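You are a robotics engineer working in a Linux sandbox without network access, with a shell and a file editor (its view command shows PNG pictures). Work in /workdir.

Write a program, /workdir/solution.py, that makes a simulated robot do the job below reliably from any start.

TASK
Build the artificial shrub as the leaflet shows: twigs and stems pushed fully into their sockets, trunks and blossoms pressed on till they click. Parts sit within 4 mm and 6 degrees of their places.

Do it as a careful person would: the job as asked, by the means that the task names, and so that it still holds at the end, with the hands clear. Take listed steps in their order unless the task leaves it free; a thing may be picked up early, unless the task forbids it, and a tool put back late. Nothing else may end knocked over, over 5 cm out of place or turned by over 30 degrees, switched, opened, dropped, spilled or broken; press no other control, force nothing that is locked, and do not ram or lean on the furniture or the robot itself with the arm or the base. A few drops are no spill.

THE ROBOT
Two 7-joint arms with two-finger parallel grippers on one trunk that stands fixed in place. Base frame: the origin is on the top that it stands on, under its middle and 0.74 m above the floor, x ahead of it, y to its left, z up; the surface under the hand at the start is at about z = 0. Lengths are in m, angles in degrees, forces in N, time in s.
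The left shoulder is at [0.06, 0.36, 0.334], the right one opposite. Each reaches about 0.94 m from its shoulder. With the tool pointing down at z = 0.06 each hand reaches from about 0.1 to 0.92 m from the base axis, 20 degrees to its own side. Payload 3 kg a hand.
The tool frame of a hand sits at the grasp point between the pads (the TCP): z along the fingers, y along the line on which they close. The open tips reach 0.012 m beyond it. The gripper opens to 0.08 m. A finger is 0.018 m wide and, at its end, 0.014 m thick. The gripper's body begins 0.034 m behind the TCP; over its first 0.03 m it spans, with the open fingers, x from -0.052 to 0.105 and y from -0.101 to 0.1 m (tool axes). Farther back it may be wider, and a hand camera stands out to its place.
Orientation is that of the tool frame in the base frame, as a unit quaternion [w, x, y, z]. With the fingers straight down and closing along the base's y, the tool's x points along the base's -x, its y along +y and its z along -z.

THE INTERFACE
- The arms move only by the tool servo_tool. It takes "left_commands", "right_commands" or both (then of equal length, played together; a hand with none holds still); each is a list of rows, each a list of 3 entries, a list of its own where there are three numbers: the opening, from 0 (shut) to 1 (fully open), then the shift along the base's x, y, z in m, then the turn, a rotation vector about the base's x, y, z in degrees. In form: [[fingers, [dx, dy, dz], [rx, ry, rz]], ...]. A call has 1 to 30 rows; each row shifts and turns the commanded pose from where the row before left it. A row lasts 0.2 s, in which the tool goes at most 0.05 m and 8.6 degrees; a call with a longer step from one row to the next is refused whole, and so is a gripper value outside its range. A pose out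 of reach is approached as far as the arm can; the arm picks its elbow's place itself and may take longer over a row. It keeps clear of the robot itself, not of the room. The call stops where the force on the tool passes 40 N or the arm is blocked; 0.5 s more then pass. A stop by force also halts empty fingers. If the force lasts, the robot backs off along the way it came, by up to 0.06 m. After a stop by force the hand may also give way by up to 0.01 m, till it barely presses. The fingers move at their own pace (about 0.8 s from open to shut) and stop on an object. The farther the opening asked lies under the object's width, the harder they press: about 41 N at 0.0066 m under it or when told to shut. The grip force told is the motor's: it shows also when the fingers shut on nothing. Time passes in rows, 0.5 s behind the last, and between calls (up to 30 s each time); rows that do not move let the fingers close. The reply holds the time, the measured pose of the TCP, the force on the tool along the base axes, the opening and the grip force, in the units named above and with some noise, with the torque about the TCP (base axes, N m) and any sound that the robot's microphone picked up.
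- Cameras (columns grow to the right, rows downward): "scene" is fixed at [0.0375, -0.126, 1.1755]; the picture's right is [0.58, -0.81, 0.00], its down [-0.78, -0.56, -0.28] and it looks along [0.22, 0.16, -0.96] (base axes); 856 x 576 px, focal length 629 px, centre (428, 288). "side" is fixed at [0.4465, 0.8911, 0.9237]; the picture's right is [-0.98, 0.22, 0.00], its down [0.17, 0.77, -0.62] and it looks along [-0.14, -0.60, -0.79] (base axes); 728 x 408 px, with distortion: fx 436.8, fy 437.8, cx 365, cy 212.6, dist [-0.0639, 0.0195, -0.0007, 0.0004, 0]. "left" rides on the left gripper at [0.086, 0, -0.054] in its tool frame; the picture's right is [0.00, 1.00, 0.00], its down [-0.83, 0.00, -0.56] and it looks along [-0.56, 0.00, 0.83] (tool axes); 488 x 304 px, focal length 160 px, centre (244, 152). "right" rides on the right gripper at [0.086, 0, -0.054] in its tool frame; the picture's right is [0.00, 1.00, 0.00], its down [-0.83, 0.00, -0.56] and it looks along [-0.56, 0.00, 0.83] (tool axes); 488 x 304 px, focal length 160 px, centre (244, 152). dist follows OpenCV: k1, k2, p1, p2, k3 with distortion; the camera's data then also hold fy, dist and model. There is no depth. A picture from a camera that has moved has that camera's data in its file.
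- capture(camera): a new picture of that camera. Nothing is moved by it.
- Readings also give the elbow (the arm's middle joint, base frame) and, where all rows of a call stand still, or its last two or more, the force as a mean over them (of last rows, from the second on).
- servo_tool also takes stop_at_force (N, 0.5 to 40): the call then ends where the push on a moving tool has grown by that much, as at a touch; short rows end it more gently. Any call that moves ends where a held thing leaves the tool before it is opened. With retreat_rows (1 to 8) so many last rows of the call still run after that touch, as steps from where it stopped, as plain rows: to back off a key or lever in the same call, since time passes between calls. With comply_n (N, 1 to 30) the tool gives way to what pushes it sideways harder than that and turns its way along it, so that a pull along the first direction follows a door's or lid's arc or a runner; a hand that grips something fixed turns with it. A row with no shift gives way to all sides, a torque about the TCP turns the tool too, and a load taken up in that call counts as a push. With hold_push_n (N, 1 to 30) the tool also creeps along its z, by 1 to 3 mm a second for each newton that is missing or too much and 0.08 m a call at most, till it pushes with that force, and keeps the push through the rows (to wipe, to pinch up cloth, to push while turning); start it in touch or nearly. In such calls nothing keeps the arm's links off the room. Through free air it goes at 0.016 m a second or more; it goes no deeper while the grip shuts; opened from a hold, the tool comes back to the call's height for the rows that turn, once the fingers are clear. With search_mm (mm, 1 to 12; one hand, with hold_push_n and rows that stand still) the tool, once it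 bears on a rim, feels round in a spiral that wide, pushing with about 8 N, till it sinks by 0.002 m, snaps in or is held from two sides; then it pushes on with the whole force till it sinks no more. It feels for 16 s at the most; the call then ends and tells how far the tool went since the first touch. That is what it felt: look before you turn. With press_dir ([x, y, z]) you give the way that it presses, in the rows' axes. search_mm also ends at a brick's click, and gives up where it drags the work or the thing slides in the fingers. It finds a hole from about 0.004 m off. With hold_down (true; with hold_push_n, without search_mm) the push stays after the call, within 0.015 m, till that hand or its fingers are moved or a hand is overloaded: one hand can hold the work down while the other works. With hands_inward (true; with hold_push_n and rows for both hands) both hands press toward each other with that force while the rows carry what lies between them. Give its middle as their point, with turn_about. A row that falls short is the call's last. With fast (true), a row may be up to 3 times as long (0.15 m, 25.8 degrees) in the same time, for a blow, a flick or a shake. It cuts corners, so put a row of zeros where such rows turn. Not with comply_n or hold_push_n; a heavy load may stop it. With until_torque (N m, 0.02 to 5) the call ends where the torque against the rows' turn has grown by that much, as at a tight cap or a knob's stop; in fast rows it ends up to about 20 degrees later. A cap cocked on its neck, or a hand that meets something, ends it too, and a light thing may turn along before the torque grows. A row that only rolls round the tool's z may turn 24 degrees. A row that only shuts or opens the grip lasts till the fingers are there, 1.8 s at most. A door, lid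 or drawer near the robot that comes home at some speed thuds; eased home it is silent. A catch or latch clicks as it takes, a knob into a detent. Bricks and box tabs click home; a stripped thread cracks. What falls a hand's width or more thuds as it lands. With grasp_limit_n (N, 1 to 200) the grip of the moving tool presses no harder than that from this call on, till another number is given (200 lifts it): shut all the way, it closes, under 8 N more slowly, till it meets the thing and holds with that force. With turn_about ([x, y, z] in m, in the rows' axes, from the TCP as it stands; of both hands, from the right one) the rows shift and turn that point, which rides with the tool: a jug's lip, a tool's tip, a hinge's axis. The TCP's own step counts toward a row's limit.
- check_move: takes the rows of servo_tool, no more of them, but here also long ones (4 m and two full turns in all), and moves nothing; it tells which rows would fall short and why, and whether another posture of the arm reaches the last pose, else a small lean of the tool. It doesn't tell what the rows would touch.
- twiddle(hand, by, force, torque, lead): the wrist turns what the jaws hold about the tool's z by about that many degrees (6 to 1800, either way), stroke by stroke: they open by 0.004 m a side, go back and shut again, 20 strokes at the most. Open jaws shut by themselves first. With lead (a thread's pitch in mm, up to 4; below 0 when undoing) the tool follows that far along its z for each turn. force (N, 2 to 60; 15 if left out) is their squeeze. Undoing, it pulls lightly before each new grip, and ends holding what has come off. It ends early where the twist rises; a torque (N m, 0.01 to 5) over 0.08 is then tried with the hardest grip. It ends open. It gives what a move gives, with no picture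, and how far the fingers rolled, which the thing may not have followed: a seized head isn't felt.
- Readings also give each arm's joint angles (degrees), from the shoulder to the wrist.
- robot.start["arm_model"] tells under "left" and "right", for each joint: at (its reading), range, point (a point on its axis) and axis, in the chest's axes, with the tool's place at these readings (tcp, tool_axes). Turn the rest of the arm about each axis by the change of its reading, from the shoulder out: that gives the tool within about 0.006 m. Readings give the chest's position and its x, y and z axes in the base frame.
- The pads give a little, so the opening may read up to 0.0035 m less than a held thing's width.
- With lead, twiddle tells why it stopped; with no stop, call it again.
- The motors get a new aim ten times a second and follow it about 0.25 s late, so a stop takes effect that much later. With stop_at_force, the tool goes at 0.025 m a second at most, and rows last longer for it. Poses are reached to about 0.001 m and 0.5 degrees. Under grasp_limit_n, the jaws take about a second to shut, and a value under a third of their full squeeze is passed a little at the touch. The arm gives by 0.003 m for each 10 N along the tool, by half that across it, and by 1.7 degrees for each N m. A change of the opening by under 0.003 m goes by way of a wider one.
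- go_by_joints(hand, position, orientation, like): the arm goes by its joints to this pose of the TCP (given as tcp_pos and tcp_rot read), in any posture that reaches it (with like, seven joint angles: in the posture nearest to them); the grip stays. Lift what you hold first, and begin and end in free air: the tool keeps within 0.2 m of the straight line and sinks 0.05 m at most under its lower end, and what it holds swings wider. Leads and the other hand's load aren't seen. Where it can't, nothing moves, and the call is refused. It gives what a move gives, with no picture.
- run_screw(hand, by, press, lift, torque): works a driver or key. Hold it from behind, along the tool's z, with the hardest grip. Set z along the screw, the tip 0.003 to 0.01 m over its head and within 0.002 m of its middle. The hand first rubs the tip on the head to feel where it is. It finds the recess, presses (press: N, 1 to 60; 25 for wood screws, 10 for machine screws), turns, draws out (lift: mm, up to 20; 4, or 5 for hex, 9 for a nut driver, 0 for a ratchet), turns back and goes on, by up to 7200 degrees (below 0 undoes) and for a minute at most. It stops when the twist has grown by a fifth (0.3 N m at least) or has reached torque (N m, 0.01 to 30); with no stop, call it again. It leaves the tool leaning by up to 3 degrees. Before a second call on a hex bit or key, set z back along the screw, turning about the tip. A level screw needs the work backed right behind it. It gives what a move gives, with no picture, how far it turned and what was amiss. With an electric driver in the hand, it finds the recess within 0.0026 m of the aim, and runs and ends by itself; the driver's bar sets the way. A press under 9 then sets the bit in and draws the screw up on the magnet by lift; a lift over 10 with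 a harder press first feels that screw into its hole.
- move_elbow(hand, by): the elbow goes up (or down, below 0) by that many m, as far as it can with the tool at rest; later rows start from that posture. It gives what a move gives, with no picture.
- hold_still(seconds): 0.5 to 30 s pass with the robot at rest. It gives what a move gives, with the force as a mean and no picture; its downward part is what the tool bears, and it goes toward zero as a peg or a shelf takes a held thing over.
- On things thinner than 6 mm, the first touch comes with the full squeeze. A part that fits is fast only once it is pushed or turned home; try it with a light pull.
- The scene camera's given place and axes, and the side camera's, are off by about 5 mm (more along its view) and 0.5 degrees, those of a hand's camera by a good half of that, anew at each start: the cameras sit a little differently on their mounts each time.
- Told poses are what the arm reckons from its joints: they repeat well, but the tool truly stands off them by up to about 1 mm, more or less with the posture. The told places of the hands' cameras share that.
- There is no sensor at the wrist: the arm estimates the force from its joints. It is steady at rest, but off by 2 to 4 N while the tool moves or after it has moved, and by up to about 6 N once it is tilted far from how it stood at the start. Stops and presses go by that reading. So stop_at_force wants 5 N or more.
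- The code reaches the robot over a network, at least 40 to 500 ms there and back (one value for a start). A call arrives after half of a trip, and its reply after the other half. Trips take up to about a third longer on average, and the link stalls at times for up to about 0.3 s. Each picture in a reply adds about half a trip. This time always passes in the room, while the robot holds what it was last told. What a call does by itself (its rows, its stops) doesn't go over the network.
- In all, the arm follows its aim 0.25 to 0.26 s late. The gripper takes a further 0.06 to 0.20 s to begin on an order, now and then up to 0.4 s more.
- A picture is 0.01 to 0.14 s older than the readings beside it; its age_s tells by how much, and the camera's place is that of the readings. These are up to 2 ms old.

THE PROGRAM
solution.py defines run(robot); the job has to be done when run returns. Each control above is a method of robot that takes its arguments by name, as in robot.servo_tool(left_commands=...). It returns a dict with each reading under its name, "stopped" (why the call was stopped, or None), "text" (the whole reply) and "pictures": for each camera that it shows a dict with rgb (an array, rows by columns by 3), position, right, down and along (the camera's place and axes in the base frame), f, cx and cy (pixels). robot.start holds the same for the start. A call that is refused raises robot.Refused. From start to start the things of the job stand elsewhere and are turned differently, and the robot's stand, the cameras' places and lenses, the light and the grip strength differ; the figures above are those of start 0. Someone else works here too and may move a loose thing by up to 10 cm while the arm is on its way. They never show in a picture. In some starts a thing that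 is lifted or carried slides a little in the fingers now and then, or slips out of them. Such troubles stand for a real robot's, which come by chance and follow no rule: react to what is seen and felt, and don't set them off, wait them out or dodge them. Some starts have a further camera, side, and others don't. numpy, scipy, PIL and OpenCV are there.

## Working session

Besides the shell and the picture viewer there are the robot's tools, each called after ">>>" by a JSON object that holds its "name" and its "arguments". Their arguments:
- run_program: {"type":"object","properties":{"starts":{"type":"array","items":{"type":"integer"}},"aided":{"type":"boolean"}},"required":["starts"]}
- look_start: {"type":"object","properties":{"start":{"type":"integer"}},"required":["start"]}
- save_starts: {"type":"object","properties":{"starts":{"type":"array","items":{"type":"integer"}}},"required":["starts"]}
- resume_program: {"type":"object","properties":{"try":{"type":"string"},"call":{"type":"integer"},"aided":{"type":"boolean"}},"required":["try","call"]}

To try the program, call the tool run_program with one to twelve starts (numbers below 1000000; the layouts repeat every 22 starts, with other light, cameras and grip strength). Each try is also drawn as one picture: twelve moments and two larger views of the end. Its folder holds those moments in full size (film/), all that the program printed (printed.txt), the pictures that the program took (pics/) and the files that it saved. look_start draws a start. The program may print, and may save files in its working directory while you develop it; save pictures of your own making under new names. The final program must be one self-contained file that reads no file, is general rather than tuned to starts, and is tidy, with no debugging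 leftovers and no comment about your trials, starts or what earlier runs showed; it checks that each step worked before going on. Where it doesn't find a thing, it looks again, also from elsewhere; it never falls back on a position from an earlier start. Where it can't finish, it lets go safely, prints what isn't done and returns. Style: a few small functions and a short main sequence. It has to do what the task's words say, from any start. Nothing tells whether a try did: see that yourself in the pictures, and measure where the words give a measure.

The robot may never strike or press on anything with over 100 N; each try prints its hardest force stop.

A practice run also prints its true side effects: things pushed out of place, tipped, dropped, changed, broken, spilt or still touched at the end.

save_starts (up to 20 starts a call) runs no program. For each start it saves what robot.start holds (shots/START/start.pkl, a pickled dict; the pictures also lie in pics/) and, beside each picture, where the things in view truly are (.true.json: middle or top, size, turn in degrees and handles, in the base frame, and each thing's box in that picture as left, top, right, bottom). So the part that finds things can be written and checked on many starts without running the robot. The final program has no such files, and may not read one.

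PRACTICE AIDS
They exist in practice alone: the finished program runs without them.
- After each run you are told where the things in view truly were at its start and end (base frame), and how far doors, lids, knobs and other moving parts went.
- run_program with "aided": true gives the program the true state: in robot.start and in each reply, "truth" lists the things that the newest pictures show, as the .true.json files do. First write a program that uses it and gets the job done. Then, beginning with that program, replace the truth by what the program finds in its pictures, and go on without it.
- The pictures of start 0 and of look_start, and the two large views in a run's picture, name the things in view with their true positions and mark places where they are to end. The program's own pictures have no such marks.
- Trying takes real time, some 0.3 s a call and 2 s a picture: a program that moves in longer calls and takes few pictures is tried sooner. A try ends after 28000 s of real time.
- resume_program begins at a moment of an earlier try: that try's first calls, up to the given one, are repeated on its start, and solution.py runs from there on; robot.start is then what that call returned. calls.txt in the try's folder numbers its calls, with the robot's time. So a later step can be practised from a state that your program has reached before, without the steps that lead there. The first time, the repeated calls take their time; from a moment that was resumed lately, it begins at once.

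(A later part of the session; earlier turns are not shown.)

```bash
cd /workdir; cat src/5_finding*; cat src/6_cell*
```

```text
# ---------------------------------------------------------------- finding

CHANNELS = 'green', 'bark', 'pink', 'warm', 'ink'
TABLE = np.array([(-0.08, -0.8, -0.004), (0.76, 0.8, 0.172)])
STOCK = {'planter': 1, 'twig': 4, 'ring': 1, 'stem': 3, 'blossom': 3, 'twig block': 1, 'stem block': 1,
         'trunk block': 1, 'lower': 1, 'upper': 1, 'leaflet': 1}
USUAL_SCORE = {'planter': 0.75, 'twig': 0.42, 'ring': 0.75, 'stem': 0.45, 'blossom': 0.7, 'twig block': 0.75,
               'stem block': 0.75, 'trunk block': 0.75, 'lower': 0.48, 'upper': 0.52, 'leaflet': 0.35}
LOOK_ALIKES = {'twig': [turn(Z, 90) @ shift(z=z) for z in (-0.018, 0.018)], 'stem': [turn(Z, 90)], 'lower': [turn(Z, 90)],
               'blossom': [shift(z=0.036) @ DOWN]}


def template(kind):
    """Points on a thing and beside it, with the channel that each is looked up in and its weight."""
    channel_of = {'green': 0, 'brown': 3 if kind == 'planter' else 1, 'pink': 2, 'wood': 3, 'ink': 4}
    pieces = [(fill(corners, 0.004), channel_of[colour]) for colour, corners in SHAPES[kind] if colour in channel_of]
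    body = np.vstack([np.c_[points, np.full(len(points), channel)] for points, channel in pieces])
    if kind == 'blossom':
        body = body[body[:, 3] == 2]
    on = RANDOM.permutation(body)[:240]
    beside = body[RANDOM.integers(len(body), size=8000)]
    beside[:, :2] += 0.014 * CIRCLE[RANDOM.integers(12, size=8000)]
    beside = beside[cKDTree(body[:, :3]).query(beside[:, :3])[0] > 0.009][:160]
    weights = np.r_[np.full(len(on), 1 / len(on)), np.full(len(beside), -1 / len(beside))]
    return np.vstack([on, beside])[:, :3], np.vstack([on, beside])[:, 3].astype(int), weights


TEMPLATES = {kind: template(kind) for kind in SHAPES}


class Volume:
    """How much each place in a box looks like each colour, in all the views in which nothing known hides it."""
    STEP = 0.004

    def __init__(self, views, known):
        self.views, self.known = views, list(known)
        self.origin, self.size = TABLE[0], np.round((TABLE[1] - TABLE[0]) / self.STEP).astype(int)
        sums, seen = np.zeros((2, *self.size[::-1], 3), np.float32), np.zeros((*self.size[::-1], 1), np.uint8)
        for view in views:
            pieces, labels = view.draw(known)
            tops = [carry(thing.at(view), corners)[:, 2].max() if thing else 1 for _, thing, _, corners, _ in pieces]
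            cover = cv2.dilate(np.float32(tops + [-1])[labels[::2, ::2]], np.ones((3, 3)))
            layers = [np.log(view.colour(name) * 0.85 + 0.15) for name in CHANNELS] + [cover]
            images = cv2.merge(layers[:3]), cv2.merge(layers[3:])
            lens = np.c_[np.diag((view.focal, view.focal, 0))[:, :2], (*view.centre - 0.5, 1), 0 * Z]
            matrix = lens @ inverse(view.camera.at(view)) @ shift(*self.origin) @ np.diag((self.STEP,) * 3 + (1,))
            depth = matrix[2, 0] * np.arange(self.size[0]) + matrix[2, 1] * np.arange(self.size[1])[:, None]
            for k in range(self.size[2]):
                plane = np.c_[matrix[:, :2], matrix[:, 3] + k * matrix[:, 2]]
                cuts = [cv2.warpPerspective(image, plane, self.size[:2], flags=cv2.INTER_LINEAR | cv2.WARP_INVERSE_MAP,
                                            borderValue=(0, 0, 1)) for image in images]
                shown = np.uint8((depth + plane[2, 2] > 0.03) & (cuts[1][..., 2] < self.origin[2] + k * self.STEP))
                for total, cut in zip(sums[:, k], cuts):
                    cv2.accumulate(cut, total, shown)
                seen[k, ..., 0] += shown
        self.values = np.empty((*self.size[::-1], len(CHANNELS)), np.float16)
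        for k, count in enumerate(seen):
            logs = (np.dstack(sums[:, k])[..., :len(CHANNELS)] - 0.6) / (count + 0.3)
            self.values[k] = np.where(count > 1, (np.exp(logs) - 0.15) / 0.85, 0)
        for thing in known:
            self.erase(thing)

    def cells(self, points):
        index = np.clip(((points - self.origin) / self.STEP + 0.5).astype(int), 0, self.size - 1)
        return index[..., 2], index[..., 1], index[..., 0]

    def erase(self, thing):
        """Take out what a thing accounts for."""
        around = thin_out(thing.cloud(), self.STEP)[:, None] + np.mgrid[-1:2, -1:2, -1:2].reshape(3, -1).T * 0.006
        self.values[self.cells(around)] = 0

    def best_shift(self, things):
        """The shift over the table after which these things together fit best."""
        ways = np.mgrid[-0.12:0.12:self.STEP, -0.12:0.12:self.STEP, 0:1].reshape(3, -1).T
        return shift(*ways[sum(self.score(t.kind, t.at()[:3, :3], t.at()[:3, 3] + ways) for t in things).argmax()])

    def score(self, kind, turns, places):
        """How well the kind of thing fits at each of these poses."""
        points, channels, weights = TEMPLATES[kind]
        turns = np.broadcast_to(turns, (*places.shape, 3)).reshape(-1, 3, 3)
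        batches = zip(*(np.array_split(values, len(turns) // 100 + 1) for values in (turns, places.reshape(-1, 1, 3))))
        return np.concatenate([self.values[(*self.cells(points @ np.swapaxes(r, 1, 2) + p), channels)] @ weights
                               for r, p in batches]).reshape(places.shape[:-1])

    def search(self, kind, count=16000):
        """Different poses in which a kind of thing fits well and could rest on something, the best first, and its score."""
        def rest(turns, places, highest):
            """Move each pose to rest on the table or at most so high over it. Returns the scores, less for odd poses."""
            lowest = (turns[..., 2, :] @ corners.T).min(-1) + places[..., 2]
            places[..., 2] += np.clip(lowest, 0, highest) - lowest
            return self.score(kind, turns, places) - 0.03 * tumbles - 1.5 * np.clip(lowest, 0, highest)

        points, channels, weights = TEMPLATES[kind]
        main = np.bincount(channels[weights > 0]).argmax()
        anchors = points[(channels == main) & (weights > 0)]
        corners = thin_out(CORNERS[kind][ConvexHull(CORNERS[kind], qhull_options='QJ').vertices], 0.004)
        middle, highest = anchors.mean(0), 0.07 * (kind in PARTS)
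        hot = np.argwhere(self.values[..., main] > 0.4)[:, ::-1] * self.STEP + self.origin
        if not len(hot):
            return [], 0
        tumbles = (np.arange(count) % 4 > 0) & (kind in PARTS)
        turns = np.where(tumbles[:, None, None], Rotation.random(count, RANDOM).as_matrix(), about(Z, RANDOM.uniform(0, 7, count)))
        places = RANDOM.choice(hot, count) - np.einsum('nij,nj->ni', turns, RANDOM.choice(anchors, count))
        scores = rest(turns, places, highest * (np.arange(count) % 3 == 0))
        for step, scale in enumerate(np.geomspace(1, 0.08, 22)):
            keep = best_unlike(kind, turns, places + turns @ middle, scores, max(int(280 * 0.87 ** step), 36))
            turns, places, scores, tumbles = turns[keep], places[keep], scores[keep], tumbles[keep]
            noise = RANDOM.normal(0, scale, (2, 12, len(keep), 3))
            spins = noise[0] * np.where(tumbles[:, None], 0.3, Z * (0.4 if kind in PARTS else 0.12))
            new_turns = Rotation.from_rotvec(spins.reshape(-1, 3)).as_matrix().reshape(12, -1, 3, 3) @ turns
            new_places = places + (turns - new_turns) @ middle + noise[1] * 0.008
            new_scores = rest(new_turns, new_places, highest)
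            best = new_scores.argmax(0), np.arange(len(keep))
            better = new_scores[best] > scores
            for old, new in ((turns, new_turns), (places, new_places), (scores, new_scores)):
                old[better] = new[best][better]
        poses = np.tile(np.eye(4), (len(scores), 1, 1))
        poses[:, :3, :3], poses[:, :3, 3] = turns, places
        return [poses[i] for i in np.argsort(-scores) if scores[i] > 0.35 * USUAL_SCORE[kind]], scores.max()

    def confirm(self, kind, poses):
        """The thing at that one of the poses that the edges in the views bear out best, and its share."""
        tried = []
        for thing in (Thing(kind, pose) for pose in poses):
            views, things = nearest(self.views, thing), self.known + [thing]
            share = fit(views, [thing], things, {thing: (4, 6)}, (4, 3, 2), with_slack=False)
            tried.append((share * self.is_new(thing), thing, views, things))
            if tried[-1][0] > CLEAR:
                break
        log('   confirm', kind, np.round([t[0] for t in tried], 2))  #dbg
        _, thing, views, things = max(tried, key=lambda result: result[0])
        if kind == 'ring' and thing.local[2, 2] < 0:
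            thing.local = thing.local @ shift(z=0.0136) @ DOWN
        share = settle(views, thing, things, [thing.local @ change for change in LOOK_ALIKES.get(kind, ())], enough=1)
        return thing, share * self.is_new(thing)

    def is_new(self, thing):
        return all(np.linalg.norm(thing.middle() - other.middle()) > 0.014 for other in self.known)

    def pick_out(self, kinds, least_share):
        """Things of these kinds, the best fitting first."""
        found, best, kinds = [], {}, list(kinds)
        while kinds:
            best.update({kind: self.search(kind) for kind in dict.fromkeys(kinds) if kind not in best})
            kind = max(best, key=lambda k: best[k][1] / USUAL_SCORE[k])
            poses, score = best.pop(kind)
            if poses and kind in PARTS:
                thing, share = self.confirm(kind, poses)
            elif poses:
                thing, share = Thing(kind, poses[0]), score > 0.6 * USUAL_SCORE[kind]
            if not poses or share < least_share:
                kinds = [k for k in kinds if k != kind]
                continue
            kinds.remove(kind)
            found.append(thing)
            self.known.append(thing)
            self.erase(thing)
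            best = {k: (p, s) for k, (p, s) in best.items() if not p or self.score(k, p[0][:3, :3], p[0][:3, 3]) > s - 0.02}
        return found


def best_unlike(kind, turns, middles, scores, count):
    """Indices of the best scoring poses, leaving out those that are much like a better one, or too many at one place."""
    marks = [middles / 0.015, turns[..., 2] / 0.4]
    if kind not in SQUAT:
        marks.append((turns[..., :, None, 0] * turns[..., None, :, 0]).reshape(-1, 9) / 0.5)
    marks, order, kept = np.hstack(marks), np.argsort(-scores)[:4000], []
    while len(order) and len(kept) < count:
        kept.append(order[0])
        is_crowded = (np.linalg.norm(middles[kept] - middles[kept[-1]], axis=1) < 0.04).sum() >= count / 4
        order = order[np.linalg.norm(marks[order] - marks[kept[-1]], axis=1) > 1]
        order = order[np.linalg.norm(middles[order] - middles[kept[-1]], axis=1) >= 0.04 * is_crowded]
    return kept


def nearest(views, thing, count=6):
    """The views that show a thing from nearest by."""
    middle = thing.middle()
    showing = [view for view in views if view.inside(*view.project(middle))]
    return sorted(showing, key=lambda view: np.linalg.norm(view.camera.at(view)[:3, 3] - middle))[:count]


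# ---------------------------------------------------------------- looking round

PARK = np.array([-80.0, -20, 0, 115, 0, 85, 0])
SURVEY = (0.55, 0.1), (0.36, 0.1), (0.17, 0.1), (0.36, 0.34), (0.55, 0.34), (0.55, 0.58), (0.36, 0.58), (0.17, 0.62)
ABOVE_ALL = 0.265
DIRECTIONS = np.array([(turn(Z, heading) @ turn(Y, -rise))[:3, 0] for rise in (48, 60, 72, 84) for heading in range(0, 360, 20)])
# How far a thing may be off, in mm and degrees: one that stands on the table, one that only slides on it, one in its seat.
STANDING = (4, 4, 0.01), (0.001, 0.001, 4)
SLIDING = (4, 4, 0.01), (0.001, 0.001, 0.2)
SEATED = (0.5, 0.5, 1), (3, 3, 5)


def aimed(eye, target, roll):
    """Pose of a camera at the eye that looks at the target."""
    along = unit(target - eye)
    right = unit(np.cross(along, Z + 0.001 * X))
    pose = shift(*eye)
    pose[:3, :3] = np.c_[right, np.cross(along, right), along]
    return pose @ turn(Z, roll)


def turn_to_slot(planter, views):
    """Turn the planter till its slot runs the way that the edges on the boss do, and covers the dark patch there."""
    def light(pose):
        slot = carry(pose, fill(SLOT, 0.001))[None]
        return sum(sample(view.logs(), view.project(slot)[0]).mean() for view in views)

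    grid, vote = np.mgrid[-0.012:0.012:0.00025, -0.012:0.012:0.00025], 0
    top = carry(planter.at(), np.dstack([*grid, np.full(grid[0].shape, SLOT[0, 2])]))
    for view in views:
        patch = cv2.GaussianBlur(sample(np.exp(view.logs()), view.project(top)[0]).mean(2), (0, 0), 2)
        slopes = np.dstack(np.gradient(patch))[np.hypot(*grid) < 0.009] @ (1, 1j)
        accord = np.average(np.exp(4j * np.angle(slopes)), weights=abs(slopes) ** 2 + 1e-9)
        vote += accord * abs(accord) ** 5
    planter.local = min((planter.local @ turn(Z, np.degrees(np.angle(vote)) / 4 + spin) for spin in (0, 90)), key=light)
    log('slot', np.degrees(np.arctan2(*planter.local[1::-1, 0])))  #dbg


class Cell:
    """The robot and all that it knows of the things on its table."""

    def __init__(self, robot):
        self.robot, self.things, self.views, self.used_spots, self.cleared = robot, [], [], [], False
        self.arms = [Arm(robot, 'left'), Arm(robot, 'right')]

    def other(self, arm):
        return self.arms[arm is self.arms[0]]

    def all(self, kind):
        return [thing for thing in self.things if thing.kind == kind]

    def planter(self):
        return self.all('planter')[0]

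    def loose(self, *kinds):
        return [thing for thing in self.things if thing.kind in kinds and not thing.parent]

    def parts_near(self, thing, reach):
        """The other loose parts round a thing, the nearest first."""
        distances = {part: np.linalg.norm(part.middle() - thing.middle()) for part in self.loose(*PARTS) if part is not thing}
        return [part for part in sorted(distances, key=distances.get) if distances[part] < reach]

    def missing(self, kinds):
        return [kind for kind in kinds for _ in range(STOCK[kind] - len(self.all(kind)))]

    def obstacles(self, arm, without=(), also=(), floor=0.0, dared=0.0, other_stays=False):
        """What the arm has to keep clear of. The other arm counts as parked, unless it stays or holds something."""
        other = self.other(arm)
        clouds = [thing.cloud(padded=not dared) for thing in self.things if thing not in (*without, arm.load)]
        clouds += [thing.cloud() for thing in also]
        balls = other.all_balls(other.joints if other_stays or other.load else PARK, berth=BERTH - 0.004)
        return Obstacles(np.vstack(clouds + [-Z]), np.vstack([POLE + (0, 0, 0, 0.009), balls]), floor, dared)

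    def snap(self, arm):
        reply = self.robot.capture(camera=arm.name)
        view = View(reply['pictures'][arm.name], arm, self.arms)
        keep(self, view, reply)  #dbg
        return view

    def park(self, arm):
        """Fold an empty arm out of the way. Its hand keeps up, clear of what may have fallen on the table."""
        if not arm.load and np.abs(arm.joints - PARK).max() > 12:
            balls = placed(arm.pose, arm.own_balls())
            floor = np.clip((balls[:, 2] - balls[:, 3]).min() - 0.03, 0, 0.12) if self.things else ABOVE_ALL
            arm.travel(PARK, self.obstacles(arm, floor=floor, other_stays=True))

    def look_from(self, arm, eyes, target, obstacles, dip=14):
        """A view of the target from the first of the eyes that the hand's camera gets to, or None."""
        patience = 4
        for eye in eyes:
            poses = [aimed(eye, target, roll) @ turn(X, -dip) @ inverse(arm.camera.local) for roll in range(0, 360, 45)]
            plan = cheapest(arm.plan([pose], arm.own_balls(), obstacles, 0.012) for pose in poses) if patience else None
            if plan:
                try:
                    arm.travel(plan.posture, obstacles, effort=300)
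                    return self.snap(arm)
                except NoWay:
                    log('  look: no way')  #dbg
                    patience -= 1
        return None

    def look_round(self, target, distance):
        """Views of a place from above and from different sides, by each hand."""
        views = []
        for arm in self.arms[::-1]:
            self.park(self.other(arm))
            obstacles, directions = self.obstacles(arm), DIRECTIONS
            for _ in range(3):
                directions = sorted(directions, key=lambda d: angle(d, arm.camera.at()[:3, 3] - target))
                views.append(self.look_from(arm, [target + distance * d for d in directions], target, obstacles))
                directions = [d for d in directions if angle(d, arm.camera.at()[:3, 3] - target) > 45]
        return list(filter(None, views))

    def fly_over(self):
        """Views of the whole table from above, each time from somewhat different places."""
        self.views, stray = [], 0.05 if self.things else 0.02
        for arm in self.arms:
            if not self.things:
                arm.glide(shift(z=max(ABOVE_ALL + 0.095 - arm.pose[2, 3], 0)) @ arm.pose)
            elif arm.pose[2, 3] < ABOVE_ALL + 0.095:
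                self.park(arm)
        for arm in self.arms:
            self.park(self.other(arm))
            side, views, obstacles = np.sign(arm.shoulder[1]), [], self.obstacles(arm, floor=ABOVE_ALL)
            for x, y in SURVEY[::int(side)] + RANDOM.uniform(-stray, stray, (len(SURVEY), 2)):
                target = np.array([0.6 * x + 0.13, side * (0.7 * y + 0.1), 0])
                views.append(self.look_from(arm, [np.array([x, side * y, z]) for z in (0.41, 0.5)], target, obstacles, 0))
            if not any(views):
                raise Trouble(f'the {arm.name} hand gets no view of the table')
            self.views += filter(None, views)
            arm.grey = np.median(np.vstack([view.table_logs() for view in views if view]), axis=0)

    def find(self, *kinds, least_share=CLEAR):
        if self.missing(kinds):
            self.things += Volume(self.views, self.things).pick_out(self.missing(kinds), least_share)

    def find_planter(self):
        """Find the planter. If it was moved, what is built on it has moved along."""
        if not self.all('planter'):
            self.find('planter')
            if not self.all('planter'):
                raise Trouble('the planter is not to be seen')
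            return self.calibrate(self.views, (7, 5, 4, 3, 2))
        planter = self.planter()
        if settle(nearest(self.views, planter), planter, self.things, spread=SLIDING) < FAIR:
            moved = Volume(self.views, []).best_shift(planter.with_riders(self.things)) @ planter.local
            settle(nearest(self.views, planter), planter, self.things, [moved @ turn(Z, spin) for spin in (0, 15, -15, 30, -30)], STANDING)

    def calibrate(self, views, reaches):
        """Find how the cameras sit on the hands, from how the things look in the views."""
        free = {thing: STANDING if thing.stands() else (3, 5) for thing in self.loose(*STOCK) if thing.kind != 'leaflet'}
        share = fit(views, list(free), self.things, {**free, **{arm.camera: (5, 0.4) for arm in self.arms}}, reaches)
        log('calibrated %.2f' % share, *[(arm.camera.local[:3, 3] * 1000).round(1) for arm in self.arms])  #dbg

    def check_seats(self):
        """Note which parts have come out of their seats, in part or altogether."""
        for thing in [thing for thing in self.things if thing.seat]:
            before = thing.local
            share = settle(nearest(self.views, thing), thing, self.things, spins_of(thing), SEATED)
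            log('  seat', thing.kind, '%.2f' % share, (twist_of(inverse(thing.home) @ thing.local) * ([1000] * 3 + [57] * 3)).round(1))  #dbg
            if share > CLEAR and thing.kind in LEAFY and not is_near(thing.local, thing.home) and thing.with_riders(self.things) == [thing]:
                thing.loosen()
            elif share < PLAIN and thing in self.things and (strays := Volume(self.views, self.things).pick_out([thing.kind], FAIR)):
                self.things = [other for other in self.things if other not in thing.with_riders(self.things)] + strays
            elif share < CLEAR or thing.kind not in LEAFY:
                thing.local = before

    def survey(self):
        """Look over the table: check what is known, and find what is not."""
        self.fly_over()
        self.used_spots = []
        self.find_planter()
        for thing in self.loose(*STOCK.keys() - {'planter', 'leaflet'}):
            if settle(nearest(self.views, thing), thing, self.things, spread=STANDING if thing.stands() else (4, 6)) < CLEAR:
                self.things.remove(thing)
        self.check_seats()
        for least_share in (CLEAR, FAIR, FAIR):
            self.find('twig', 'ring', 'stem', 'blossom', least_share=least_share)
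            self.find('twig block', 'stem block', 'trunk block', 'lower', 'upper', 'leaflet', least_share=least_share)
        if open_seats(self.things, 'lower'):
            planter = self.planter()
            close = self.look_round(carry(planter.at(), SLOT.mean(0)), 0.17)
            self.calibrate(self.views + close, (3, 2, 2))
            turn_to_slot(planter, close)
```

```bash
cd /workdir; cat src/8_job*
```

```text
# ---------------------------------------------------------------- handling

SQUEEZE = {'ring': 15, 'lower': 40, 'twig': 40, 'upper': 40, 'stem': 40, 'blossom': 20}
# The hardest push on a part on its way in, and at its seat.
PUSH = {'ring': (4.5, 4.5), 'lower': (10, 22), 'twig': (4.5, 4.5), 'upper': (10, 22), 'stem': (4.5, 4.5), 'blossom': (4.5, 8)}
CLICKING = 'lower', 'upper', 'blossom'
# Offsets at which a joint is tried: in mm toward the hand's camera and across, and a turn in degrees.
PROBES = ((0, 0, 0), (1.2, 0, 0), (-1.2, 0, 0), (0, 1.1, 0), (0, -1.1, 0), (0.6, 0, 2.5), (-0.6, 0, -2.5), (2.4, 0, 0),
          (-2.4, 0, 0), (1.4, 1.6, 0), (-1.4, -1.6, 0), (1.4, -1.6, 0), (-1.4, 1.6, 0))
# How far, in mm and degrees, each thing may be off its place on the shrub, and a part off its place in the fingers.
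LEEWAY = {'planter': ((1, 1, 0.01), (0.01, 0.01, 0.2)), 'lower': (0.15, 0.15), 'upper': (0.15, 0.15), 'stem': (0.3, 3)}
IN_HAND = (0.2, 0.2, 0.2), (0.5, 1, 1)
# How a part may have slid in the fingers, in the tool frame.
SLIDES = ([turn(Y, degrees) for degrees in (12, -12, 25, -25, 40, -40)]
          + [shift(x, 0, z) for x, z in ((0, 0.007), (0, 0.014), (0, -0.007), (0.007, 0), (-0.007, 0))])


def look_at_loose(cell, views, thing):
    if settle(views, thing, cell.things, spread=((2, 2, 0.3), (0.5, 0.5, 3)) if thing.stands() else (1.5, 2)) < FAINT:
        raise Trouble(f'the {thing.kind} is not where it was')
    check(cell, thing, 'loose')  #dbg


def look_at_load(cell, arm, may_hide=False):
    """A view of the load, which may have slid in the fingers or out of them.

    Petals show a pose only roughly, so a blossom that has slid has to be taken afresh before it is put on.
    """
    view, thing = cell.snap(arm), arm.load
    before, thing.local, arm.grip.local = thing.local, arm.held(), np.eye(4)
    guesses = [slide @ thing.local for slide in SLIDES] + [thing.local @ shift(z=z) for z in (0.007, 0.013)]
    unmoved = fit([view], [thing], cell.things, {thing: IN_HAND}, (3, 2), with_slack=False)
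    share = settle([view], thing, cell.things, guesses + spins_of(thing)[:4], (2, 3), enough=0.38)
    log('  in hand', (twist_of(thing.local @ inverse(before)) * ([1000] * 3 + [57] * 3)).round(1), '%.2f -> %.2f' % (unmoved, share))  #dbg
    check(cell, thing, 'held')  #dbg
    if share < max(unmoved + 0.1, PLAIN) or thing.kind == 'blossom' and is_near(thing.local, before):
        thing.local = before
    elif thing.kind == 'blossom' and not may_hide:
        raise Trouble('the blossom has slid in the fingers')
    if arm.width < 0.003 or max(unmoved, share) < PLAIN and not may_hide:
        raise Trouble(f'the {thing.kind} is not in the fingers as it was')
    return view


def look_at_seated(cell, arm, thing):
    share = settle([cell.snap(arm)], thing, cell.things, spins_of(thing), SEATED)
    log('  seated %.2f' % share, (twist_of(inverse(thing.home) @ thing.local) * ([1000] * 3 + [57] * 3)).round(1))  #dbg
    check(cell, thing, 'seated')  #dbg
    if share < FAINT or not is_near(thing.local, thing.home):
        thing.local = thing.home
        raise Trouble(f'the {thing.kind} is not seen in its seat')


def pick_up(cell, pick):
    """Take a part from where it stands, or from the other hand."""
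    _, thing, arm, grasp, posture, _ = pick
    other = cell.other(arm)
    log('PICK', thing.kind, thing.at()[:3, 3].round(3), arm.name, 'tilt %.0f' % np.degrees(np.arctan2(-grasp.pose[2, 0], -grasp.pose[2, 2])), 'h %.0f' % (1000 * grasp.pose[2, 3]), 'cost %.1f' % pick.cost, pick.seat and pick.seat.at()[:3, 2].round(1))  #dbg
    cell.park(other)
    arm.set_fingers(grasp.width + grasp.extra)
    thing.tried.append((arm, grasp))
    arm.travel(posture, cell.obstacles(arm))
    views = [cell.snap(arm)]
    look_at_loose(cell, views, thing)
    arm.glide(backed(thing.at() @ grasp.pose, 0.04))
    arm.glide(thing.at() @ grasp.pose, 0.012)
    look_at_loose(cell, views + [cell.snap(arm)], thing)
    arm.set_fingers(0, grasp_limit_n=SQUEEZE[thing.kind])
    log('  width', arm.width, 'F', arm.force)  #dbg
    if not grasp.width / 2 < arm.width < grasp.width + 0.005:
        raise Trouble(f'the fingers did not close on the {thing.kind} as they should')
    lifted, held = way_up(thing) @ arm.at(), inverse(arm.at()) @ thing.at()
    thing.local = shift(y=-(held @ grasp.pose)[1, 3]) @ held
    thing.parent, thing.sunk, arm.load, arm.grip.local = arm.grip, 0, thing, np.eye(4)
    if other.load:
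        let_go(other)
        cell.park(other)
    else:
        arm.glide(lifted, 0.008)
        arm.glide(backed(lifted, APPROACH), 0.02)
    look_at_load(cell, arm, may_hide=not pick.seat)


def let_go(arm, extra=EXTRA_OPENING):
    """Open the fingers and draw the hand back."""
    if arm.load and arm.load.parent is arm.grip:
        arm.load.loosen()
    arm.load = None
    arm.set_fingers(arm.width + extra)
    arm.glide(backed(arm.at(), APPROACH), 0.015)


def measure(cell, views, arm, seat):
    """Find where the load and its seat are."""
    hosts = [frame for frame, _ in seat.parent.chain()]
    free = {arm.grip: IN_HAND, **{host: LEEWAY[host.kind] for host in hosts}}
    share = fit(views, [arm.load] + hosts, cell.things, free, (4, 3, 2, 2))
    offset = inverse(seat.at()) @ arm.load.at()  #dbg
    log('  measured %.2f' % share, (offset[:3, 3] * 1000).round(1), 'tilt %.1f' % angle(offset[:3, 2], Z), 'grip', (twist_of(arm.grip.local) * ([1000] * 3 + [57] * 3)).round(1))  #dbg
    check(cell, arm.load, 'measured', views, seat.parent)  #dbg
    if share < PLAIN:
        raise Trouble(f'the {arm.load.kind} and its seat are not seen well')


def height_over(seat, thing):
    return (inverse(seat.at()) @ thing.at())[2, 3]


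def push(arm, seat):
    """Push the load along its seat's axis, step by step, till it clicks or stops. Tells whether it stopped at the bottom."""
    kind, inward, force_before = arm.load.kind, -seat.at()[:3, 2], arm.force
    told = height_over(seat, arm.load) - arm.lag() @ inward
    goals = np.r_[JOINTS[kind].depth - 0.001:0.004:-0.002, 0.003:-0.012:-0.0015]
    for goal in goals[goals < told]:
        arm.servo(inward * (told - goal), rows=int((told - goal) / 0.0025) + 1)
        told, height = goal, height_over(seat, arm.load)
        log('    push to %.1f F %.1f lag %.1f' % (height * 1000, (force_before - arm.force) @ inward, 1000 * arm.lag() @ inward))  #dbg
        if max((force_before - arm.force) @ inward, STIFFNESS * arm.lag() @ inward) > PUSH[kind][int(height < 0.004)]:
            return abs(height) < 0.004
        if arm.clicked or height < -0.004:
            break
    return False


def press_home(arm, seat):
    """Push the load into its seat. Tells whether it went all the way, and clicked if it should.

    A part that leans does not click. It straightens in its seat when the fingers let it loose for a moment.
    """
    kind, arm.clicked = arm.load.kind, False
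    at_bottom = push(arm, seat)
    log('  ended at %.1f' % (height_over(seat, arm.load) * 1000), at_bottom, arm.clicked)  #dbg
    if at_bottom and kind in CLICKING and not arm.clicked:
        arm.servo(-arm.lag())
        arm.set_fingers(arm.width + 0.006)
        arm.set_fingers(0, grasp_limit_n=SQUEEZE[kind])
        log('    regripped', arm.width, arm.clicked)  #dbg
        push(arm, seat)
    return arm.clicked if kind in CLICKING else at_bottom


def draw_back(arm, seat):
    """Draw the load out of its seat. If it clicks in just then, it is pushed back; tells whether that was so."""
    pressed, way = arm.at(), JOINTS[arm.load.kind].depth + 0.005 - height_over(seat, arm.load)
    arm.glide(shift(*seat.at()[:3, 2] * way) @ pressed, 0.004)
    if arm.clicked:
        arm.glide(pressed, 0.004)
    return arm.clicked


def put_in(cell, arm, seat):
    """Bring the load to its seat, line it up by sight, and push it home; feel round for the hole if it is missed."""
    thing, depth, obstacles = arm.load, JOINTS[arm.load.kind].depth, cell.obstacles(arm)
    plan = place_plan(arm, thing.kind, seat, Grasp(inverse(arm.held()), arm.width), obstacles, MARGIN - 0.003)
    if not plan:
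        raise Trouble(f'the {thing.kind} cannot be brought to its seat as it is held')

    def line_up(gap, probe=(0, 0, 0)):
        pose = seat.at() @ turn(Z, plan.tag + probe[2]) @ shift(z=depth + gap)
        toward_camera = np.degrees(np.arctan2(*carry(inverse(pose), arm.camera.at()[:3, 3])[1::-1]))
        arm.glide(pose @ shift(*carry(turn(Z, toward_camera), (*probe[:2], 0)) / 1000) @ inverse(arm.held()), 0.012)

    arm.travel(plan.posture, obstacles)
    views = [look_at_load(cell, arm)]
    if settle(views, cell.planter(), cell.things, spread=SLIDING, enough=0) < PLAIN:
        raise Trouble('the planter is not where it was')
    for gap in (0.012, 0.004):
        measure(cell, views, arm, seat)
        line_up(gap)
        views.append(cell.snap(arm))
    for probe in PROBES:
        measure(cell, views, arm, seat)
        line_up(0.003, probe)
        if press_home(arm, seat) or draw_back(arm, seat):
            thing.mount(seat, plan.tag)
            let_go(arm)
            return look_at_seated(cell, arm, thing)
        views = [look_at_load(cell, arm)]
    line_up(RUN_UP)
    raise Trouble(f'the {thing.kind} does not go home')


def set_aside(cell, arm, suits=lambda thing: True):
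    """Set the load down on a free spot of the table, one that suits if there is any."""
    thing, plans = arm.load, list(itertools.islice(aside_plans(cell, arm), 12))
    if not plans:
        raise Trouble(f'there is no place to set the {thing.kind} down')
    plan = next((plan for plan in plans if suits(Thing(thing.kind, plan.tag @ arm.held()))), plans[0])
    log('ASIDE', thing.kind, (plan.tag @ arm.held())[:3, 2:].T.round(3).tolist(), len(plans))  #dbg
    cell.used_spots.append(plan.tag[:3, 3])
    arm.travel(plan.posture, cell.obstacles(arm))
    arm.glide(shift(z=RUN_UP - 0.005) @ plan.tag)
    arm.servo((plan.tag[2, 3] - 0.001 - arm.pose[2, 3]) * Z, rows=12, stop_at_force=8)
    arm.servo(-arm.lag())
    thing.tried, thing.moves = [], thing.moves + 1
    let_go(arm, WIDE_OPEN)
    look_at_loose(cell, [cell.snap(arm)], thing)


def hand_over(cell, giver):
    """Pass the load to the other hand, which takes it by its top. Returns that hand's arm."""
    thing, taker = giver.load, cell.other(giver)
    for plan in offer_plans(cell, giver)[:5]:
        giver.travel(plan.posture, cell.obstacles(giver))
        look_at_load(cell, giver, may_hide=True)
        if pick := easiest_pick(cell, thing, BY_TOP[:2], [taker]):
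            pick_up(cell, pick)
            return taker
    raise Trouble(f'the {thing.kind} cannot be passed to the other hand')


def move_on(cell, thing, suits=lambda thing: True, find_pick=any_pick, waiting=()):
    """Take a loose part, after any that are in its way, and stand it on a free spot. Tells whether it could be got at.

    A part that has to change hands on the way goes straight to its seat if it is its turn.
    """
    while not (pick := find_pick(cell, thing)):
        neighbour = in_the_way(cell, thing, find_pick)
        if not neighbour or neighbour in waiting or not move_on(cell, neighbour, waiting=(*waiting, thing)):
            return False
        waiting = (*waiting, neighbour)
    pick_up(cell, pick)
    by_foot = pick.grasp.pose[2, 3] < HANDLES['top'][thing.kind][0][0] - 0.01
    arm = hand_over(cell, pick.arm) if by_foot else pick.arm
    if by_foot and thing.kind == still_to_do(cell)[0] and (seat := seat_for(cell, arm)):
        put_in(cell, arm, seat)
    else:
        set_aside(cell, arm, suits)
    return True


# ---------------------------------------------------------------- the job

SETBACKS = 16


def make_way(cell, wanted):
    """Give a part that cannot be taken straight to its seat a better place, or else one that stands by the planter."""
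    def suits(moved):
        return moved.kind != wanted[0].kind or choose(cell, [moved], BY_TOP[:2])

    near = cell.parts_near(cell.planter(), 0.2) * any(easiest_pick(cell, thing, BY_TOP) is not None for thing in wanted)
    for thing in sorted(dict.fromkeys(wanted + near), key=lambda thing: thing.moves):
        if thing.moves < 5 and move_on(cell, thing, suits):
            return
    for thing in wanted:
        thing.tried = []
    if not any(move_on(cell, thing, suits, pinch_pick) for thing in wanted):
        raise Trouble(f'no {wanted[0].kind} can be got at')


def add_part(cell, kind):
    """Put the next part of this kind on the shrub, or do what has to come before that."""
    if kind == 'twig' and not cell.cleared:
        for thing in cell.parts_near(cell.planter(), 0.32):
            if is_hemmed_in(cell, thing):
                move_on(cell, thing)
        cell.cleared = True
    fallen = [thing for thing in cell.loose(kind) if angle(thing.at()[:3, 2], Z) > 30]
    parts = fallen or cell.loose(kind)
    if not parts:
        raise Trouble(f'no loose {kind} is to be seen')
    pick = choose(cell, parts)
    if not pick:
        return make_way(cell, parts)
    pick_up(cell, pick)
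    put_in(cell, pick.arm, pick.seat)


def empty_hands(cell):
    """Set down what the hands still hold, and open fingers that have closed on something else."""
    for arm in sorted(cell.arms, key=lambda arm: bool(arm.load)):
        if arm.load and arm.set_fingers(0, stop_at_force=40)['stopped']:
            arm.set_fingers(0, stop_at_force=40)
        if arm.load and arm.width > 0.003:
            cell.park(cell.other(arm))
            set_aside(cell, arm)
        elif arm.load:
            cell.things.remove(arm.load)
            arm.load = None
            arm.set_fingers(EXTRA_OPENING)
        elif not arm.opening:
            let_go(arm)


def still_to_do(cell):
    """The kinds of the parts that the shrub lacks, in the leaflet's order."""
    return [ghost.kind for ghost in yet_to_come(cell.things)] if cell.things else list(PARTS)


def build(cell):
    """Go through the leaflet's steps. Look over everything before that, after it, and after each setback."""
    for setbacks in range(SETBACKS):
        try:
            empty_hands(cell)
            cell.survey()
            if not still_to_do(cell):
                return
            if setbacks < 2 and (missing := cell.missing([*PARTS, 'leaflet'])):
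                raise Trouble(f'no {missing[0]} is to be seen')
            for _ in range(30):
                if still_to_do(cell):
                    checkpoint(cell)  #dbg
                    add_part(cell, still_to_do(cell)[0])
        except Trouble as trouble:
            print(f'Setback: {trouble}.')


def stand_clear(cell):
    try:
        empty_hands(cell)
        for arm in sorted(cell.arms, key=lambda arm: arm.pose[2, 3]):
            cell.park(arm)
    except Trouble as trouble:
        print(f'The hands stay where they are: {trouble}.')
        for arm in cell.arms:
            arm.set_fingers(arm.width + EXTRA_OPENING, stop_at_force=40)


def run(robot):
    cell = Cell(robot)  #final
    cell = restore(robot)  #dbg
    build(cell)
    stand_clear(cell)
    print(f'Not put on: {", ".join(still_to_do(cell))}.' if still_to_do(cell) else 'The shrub is built.')
```

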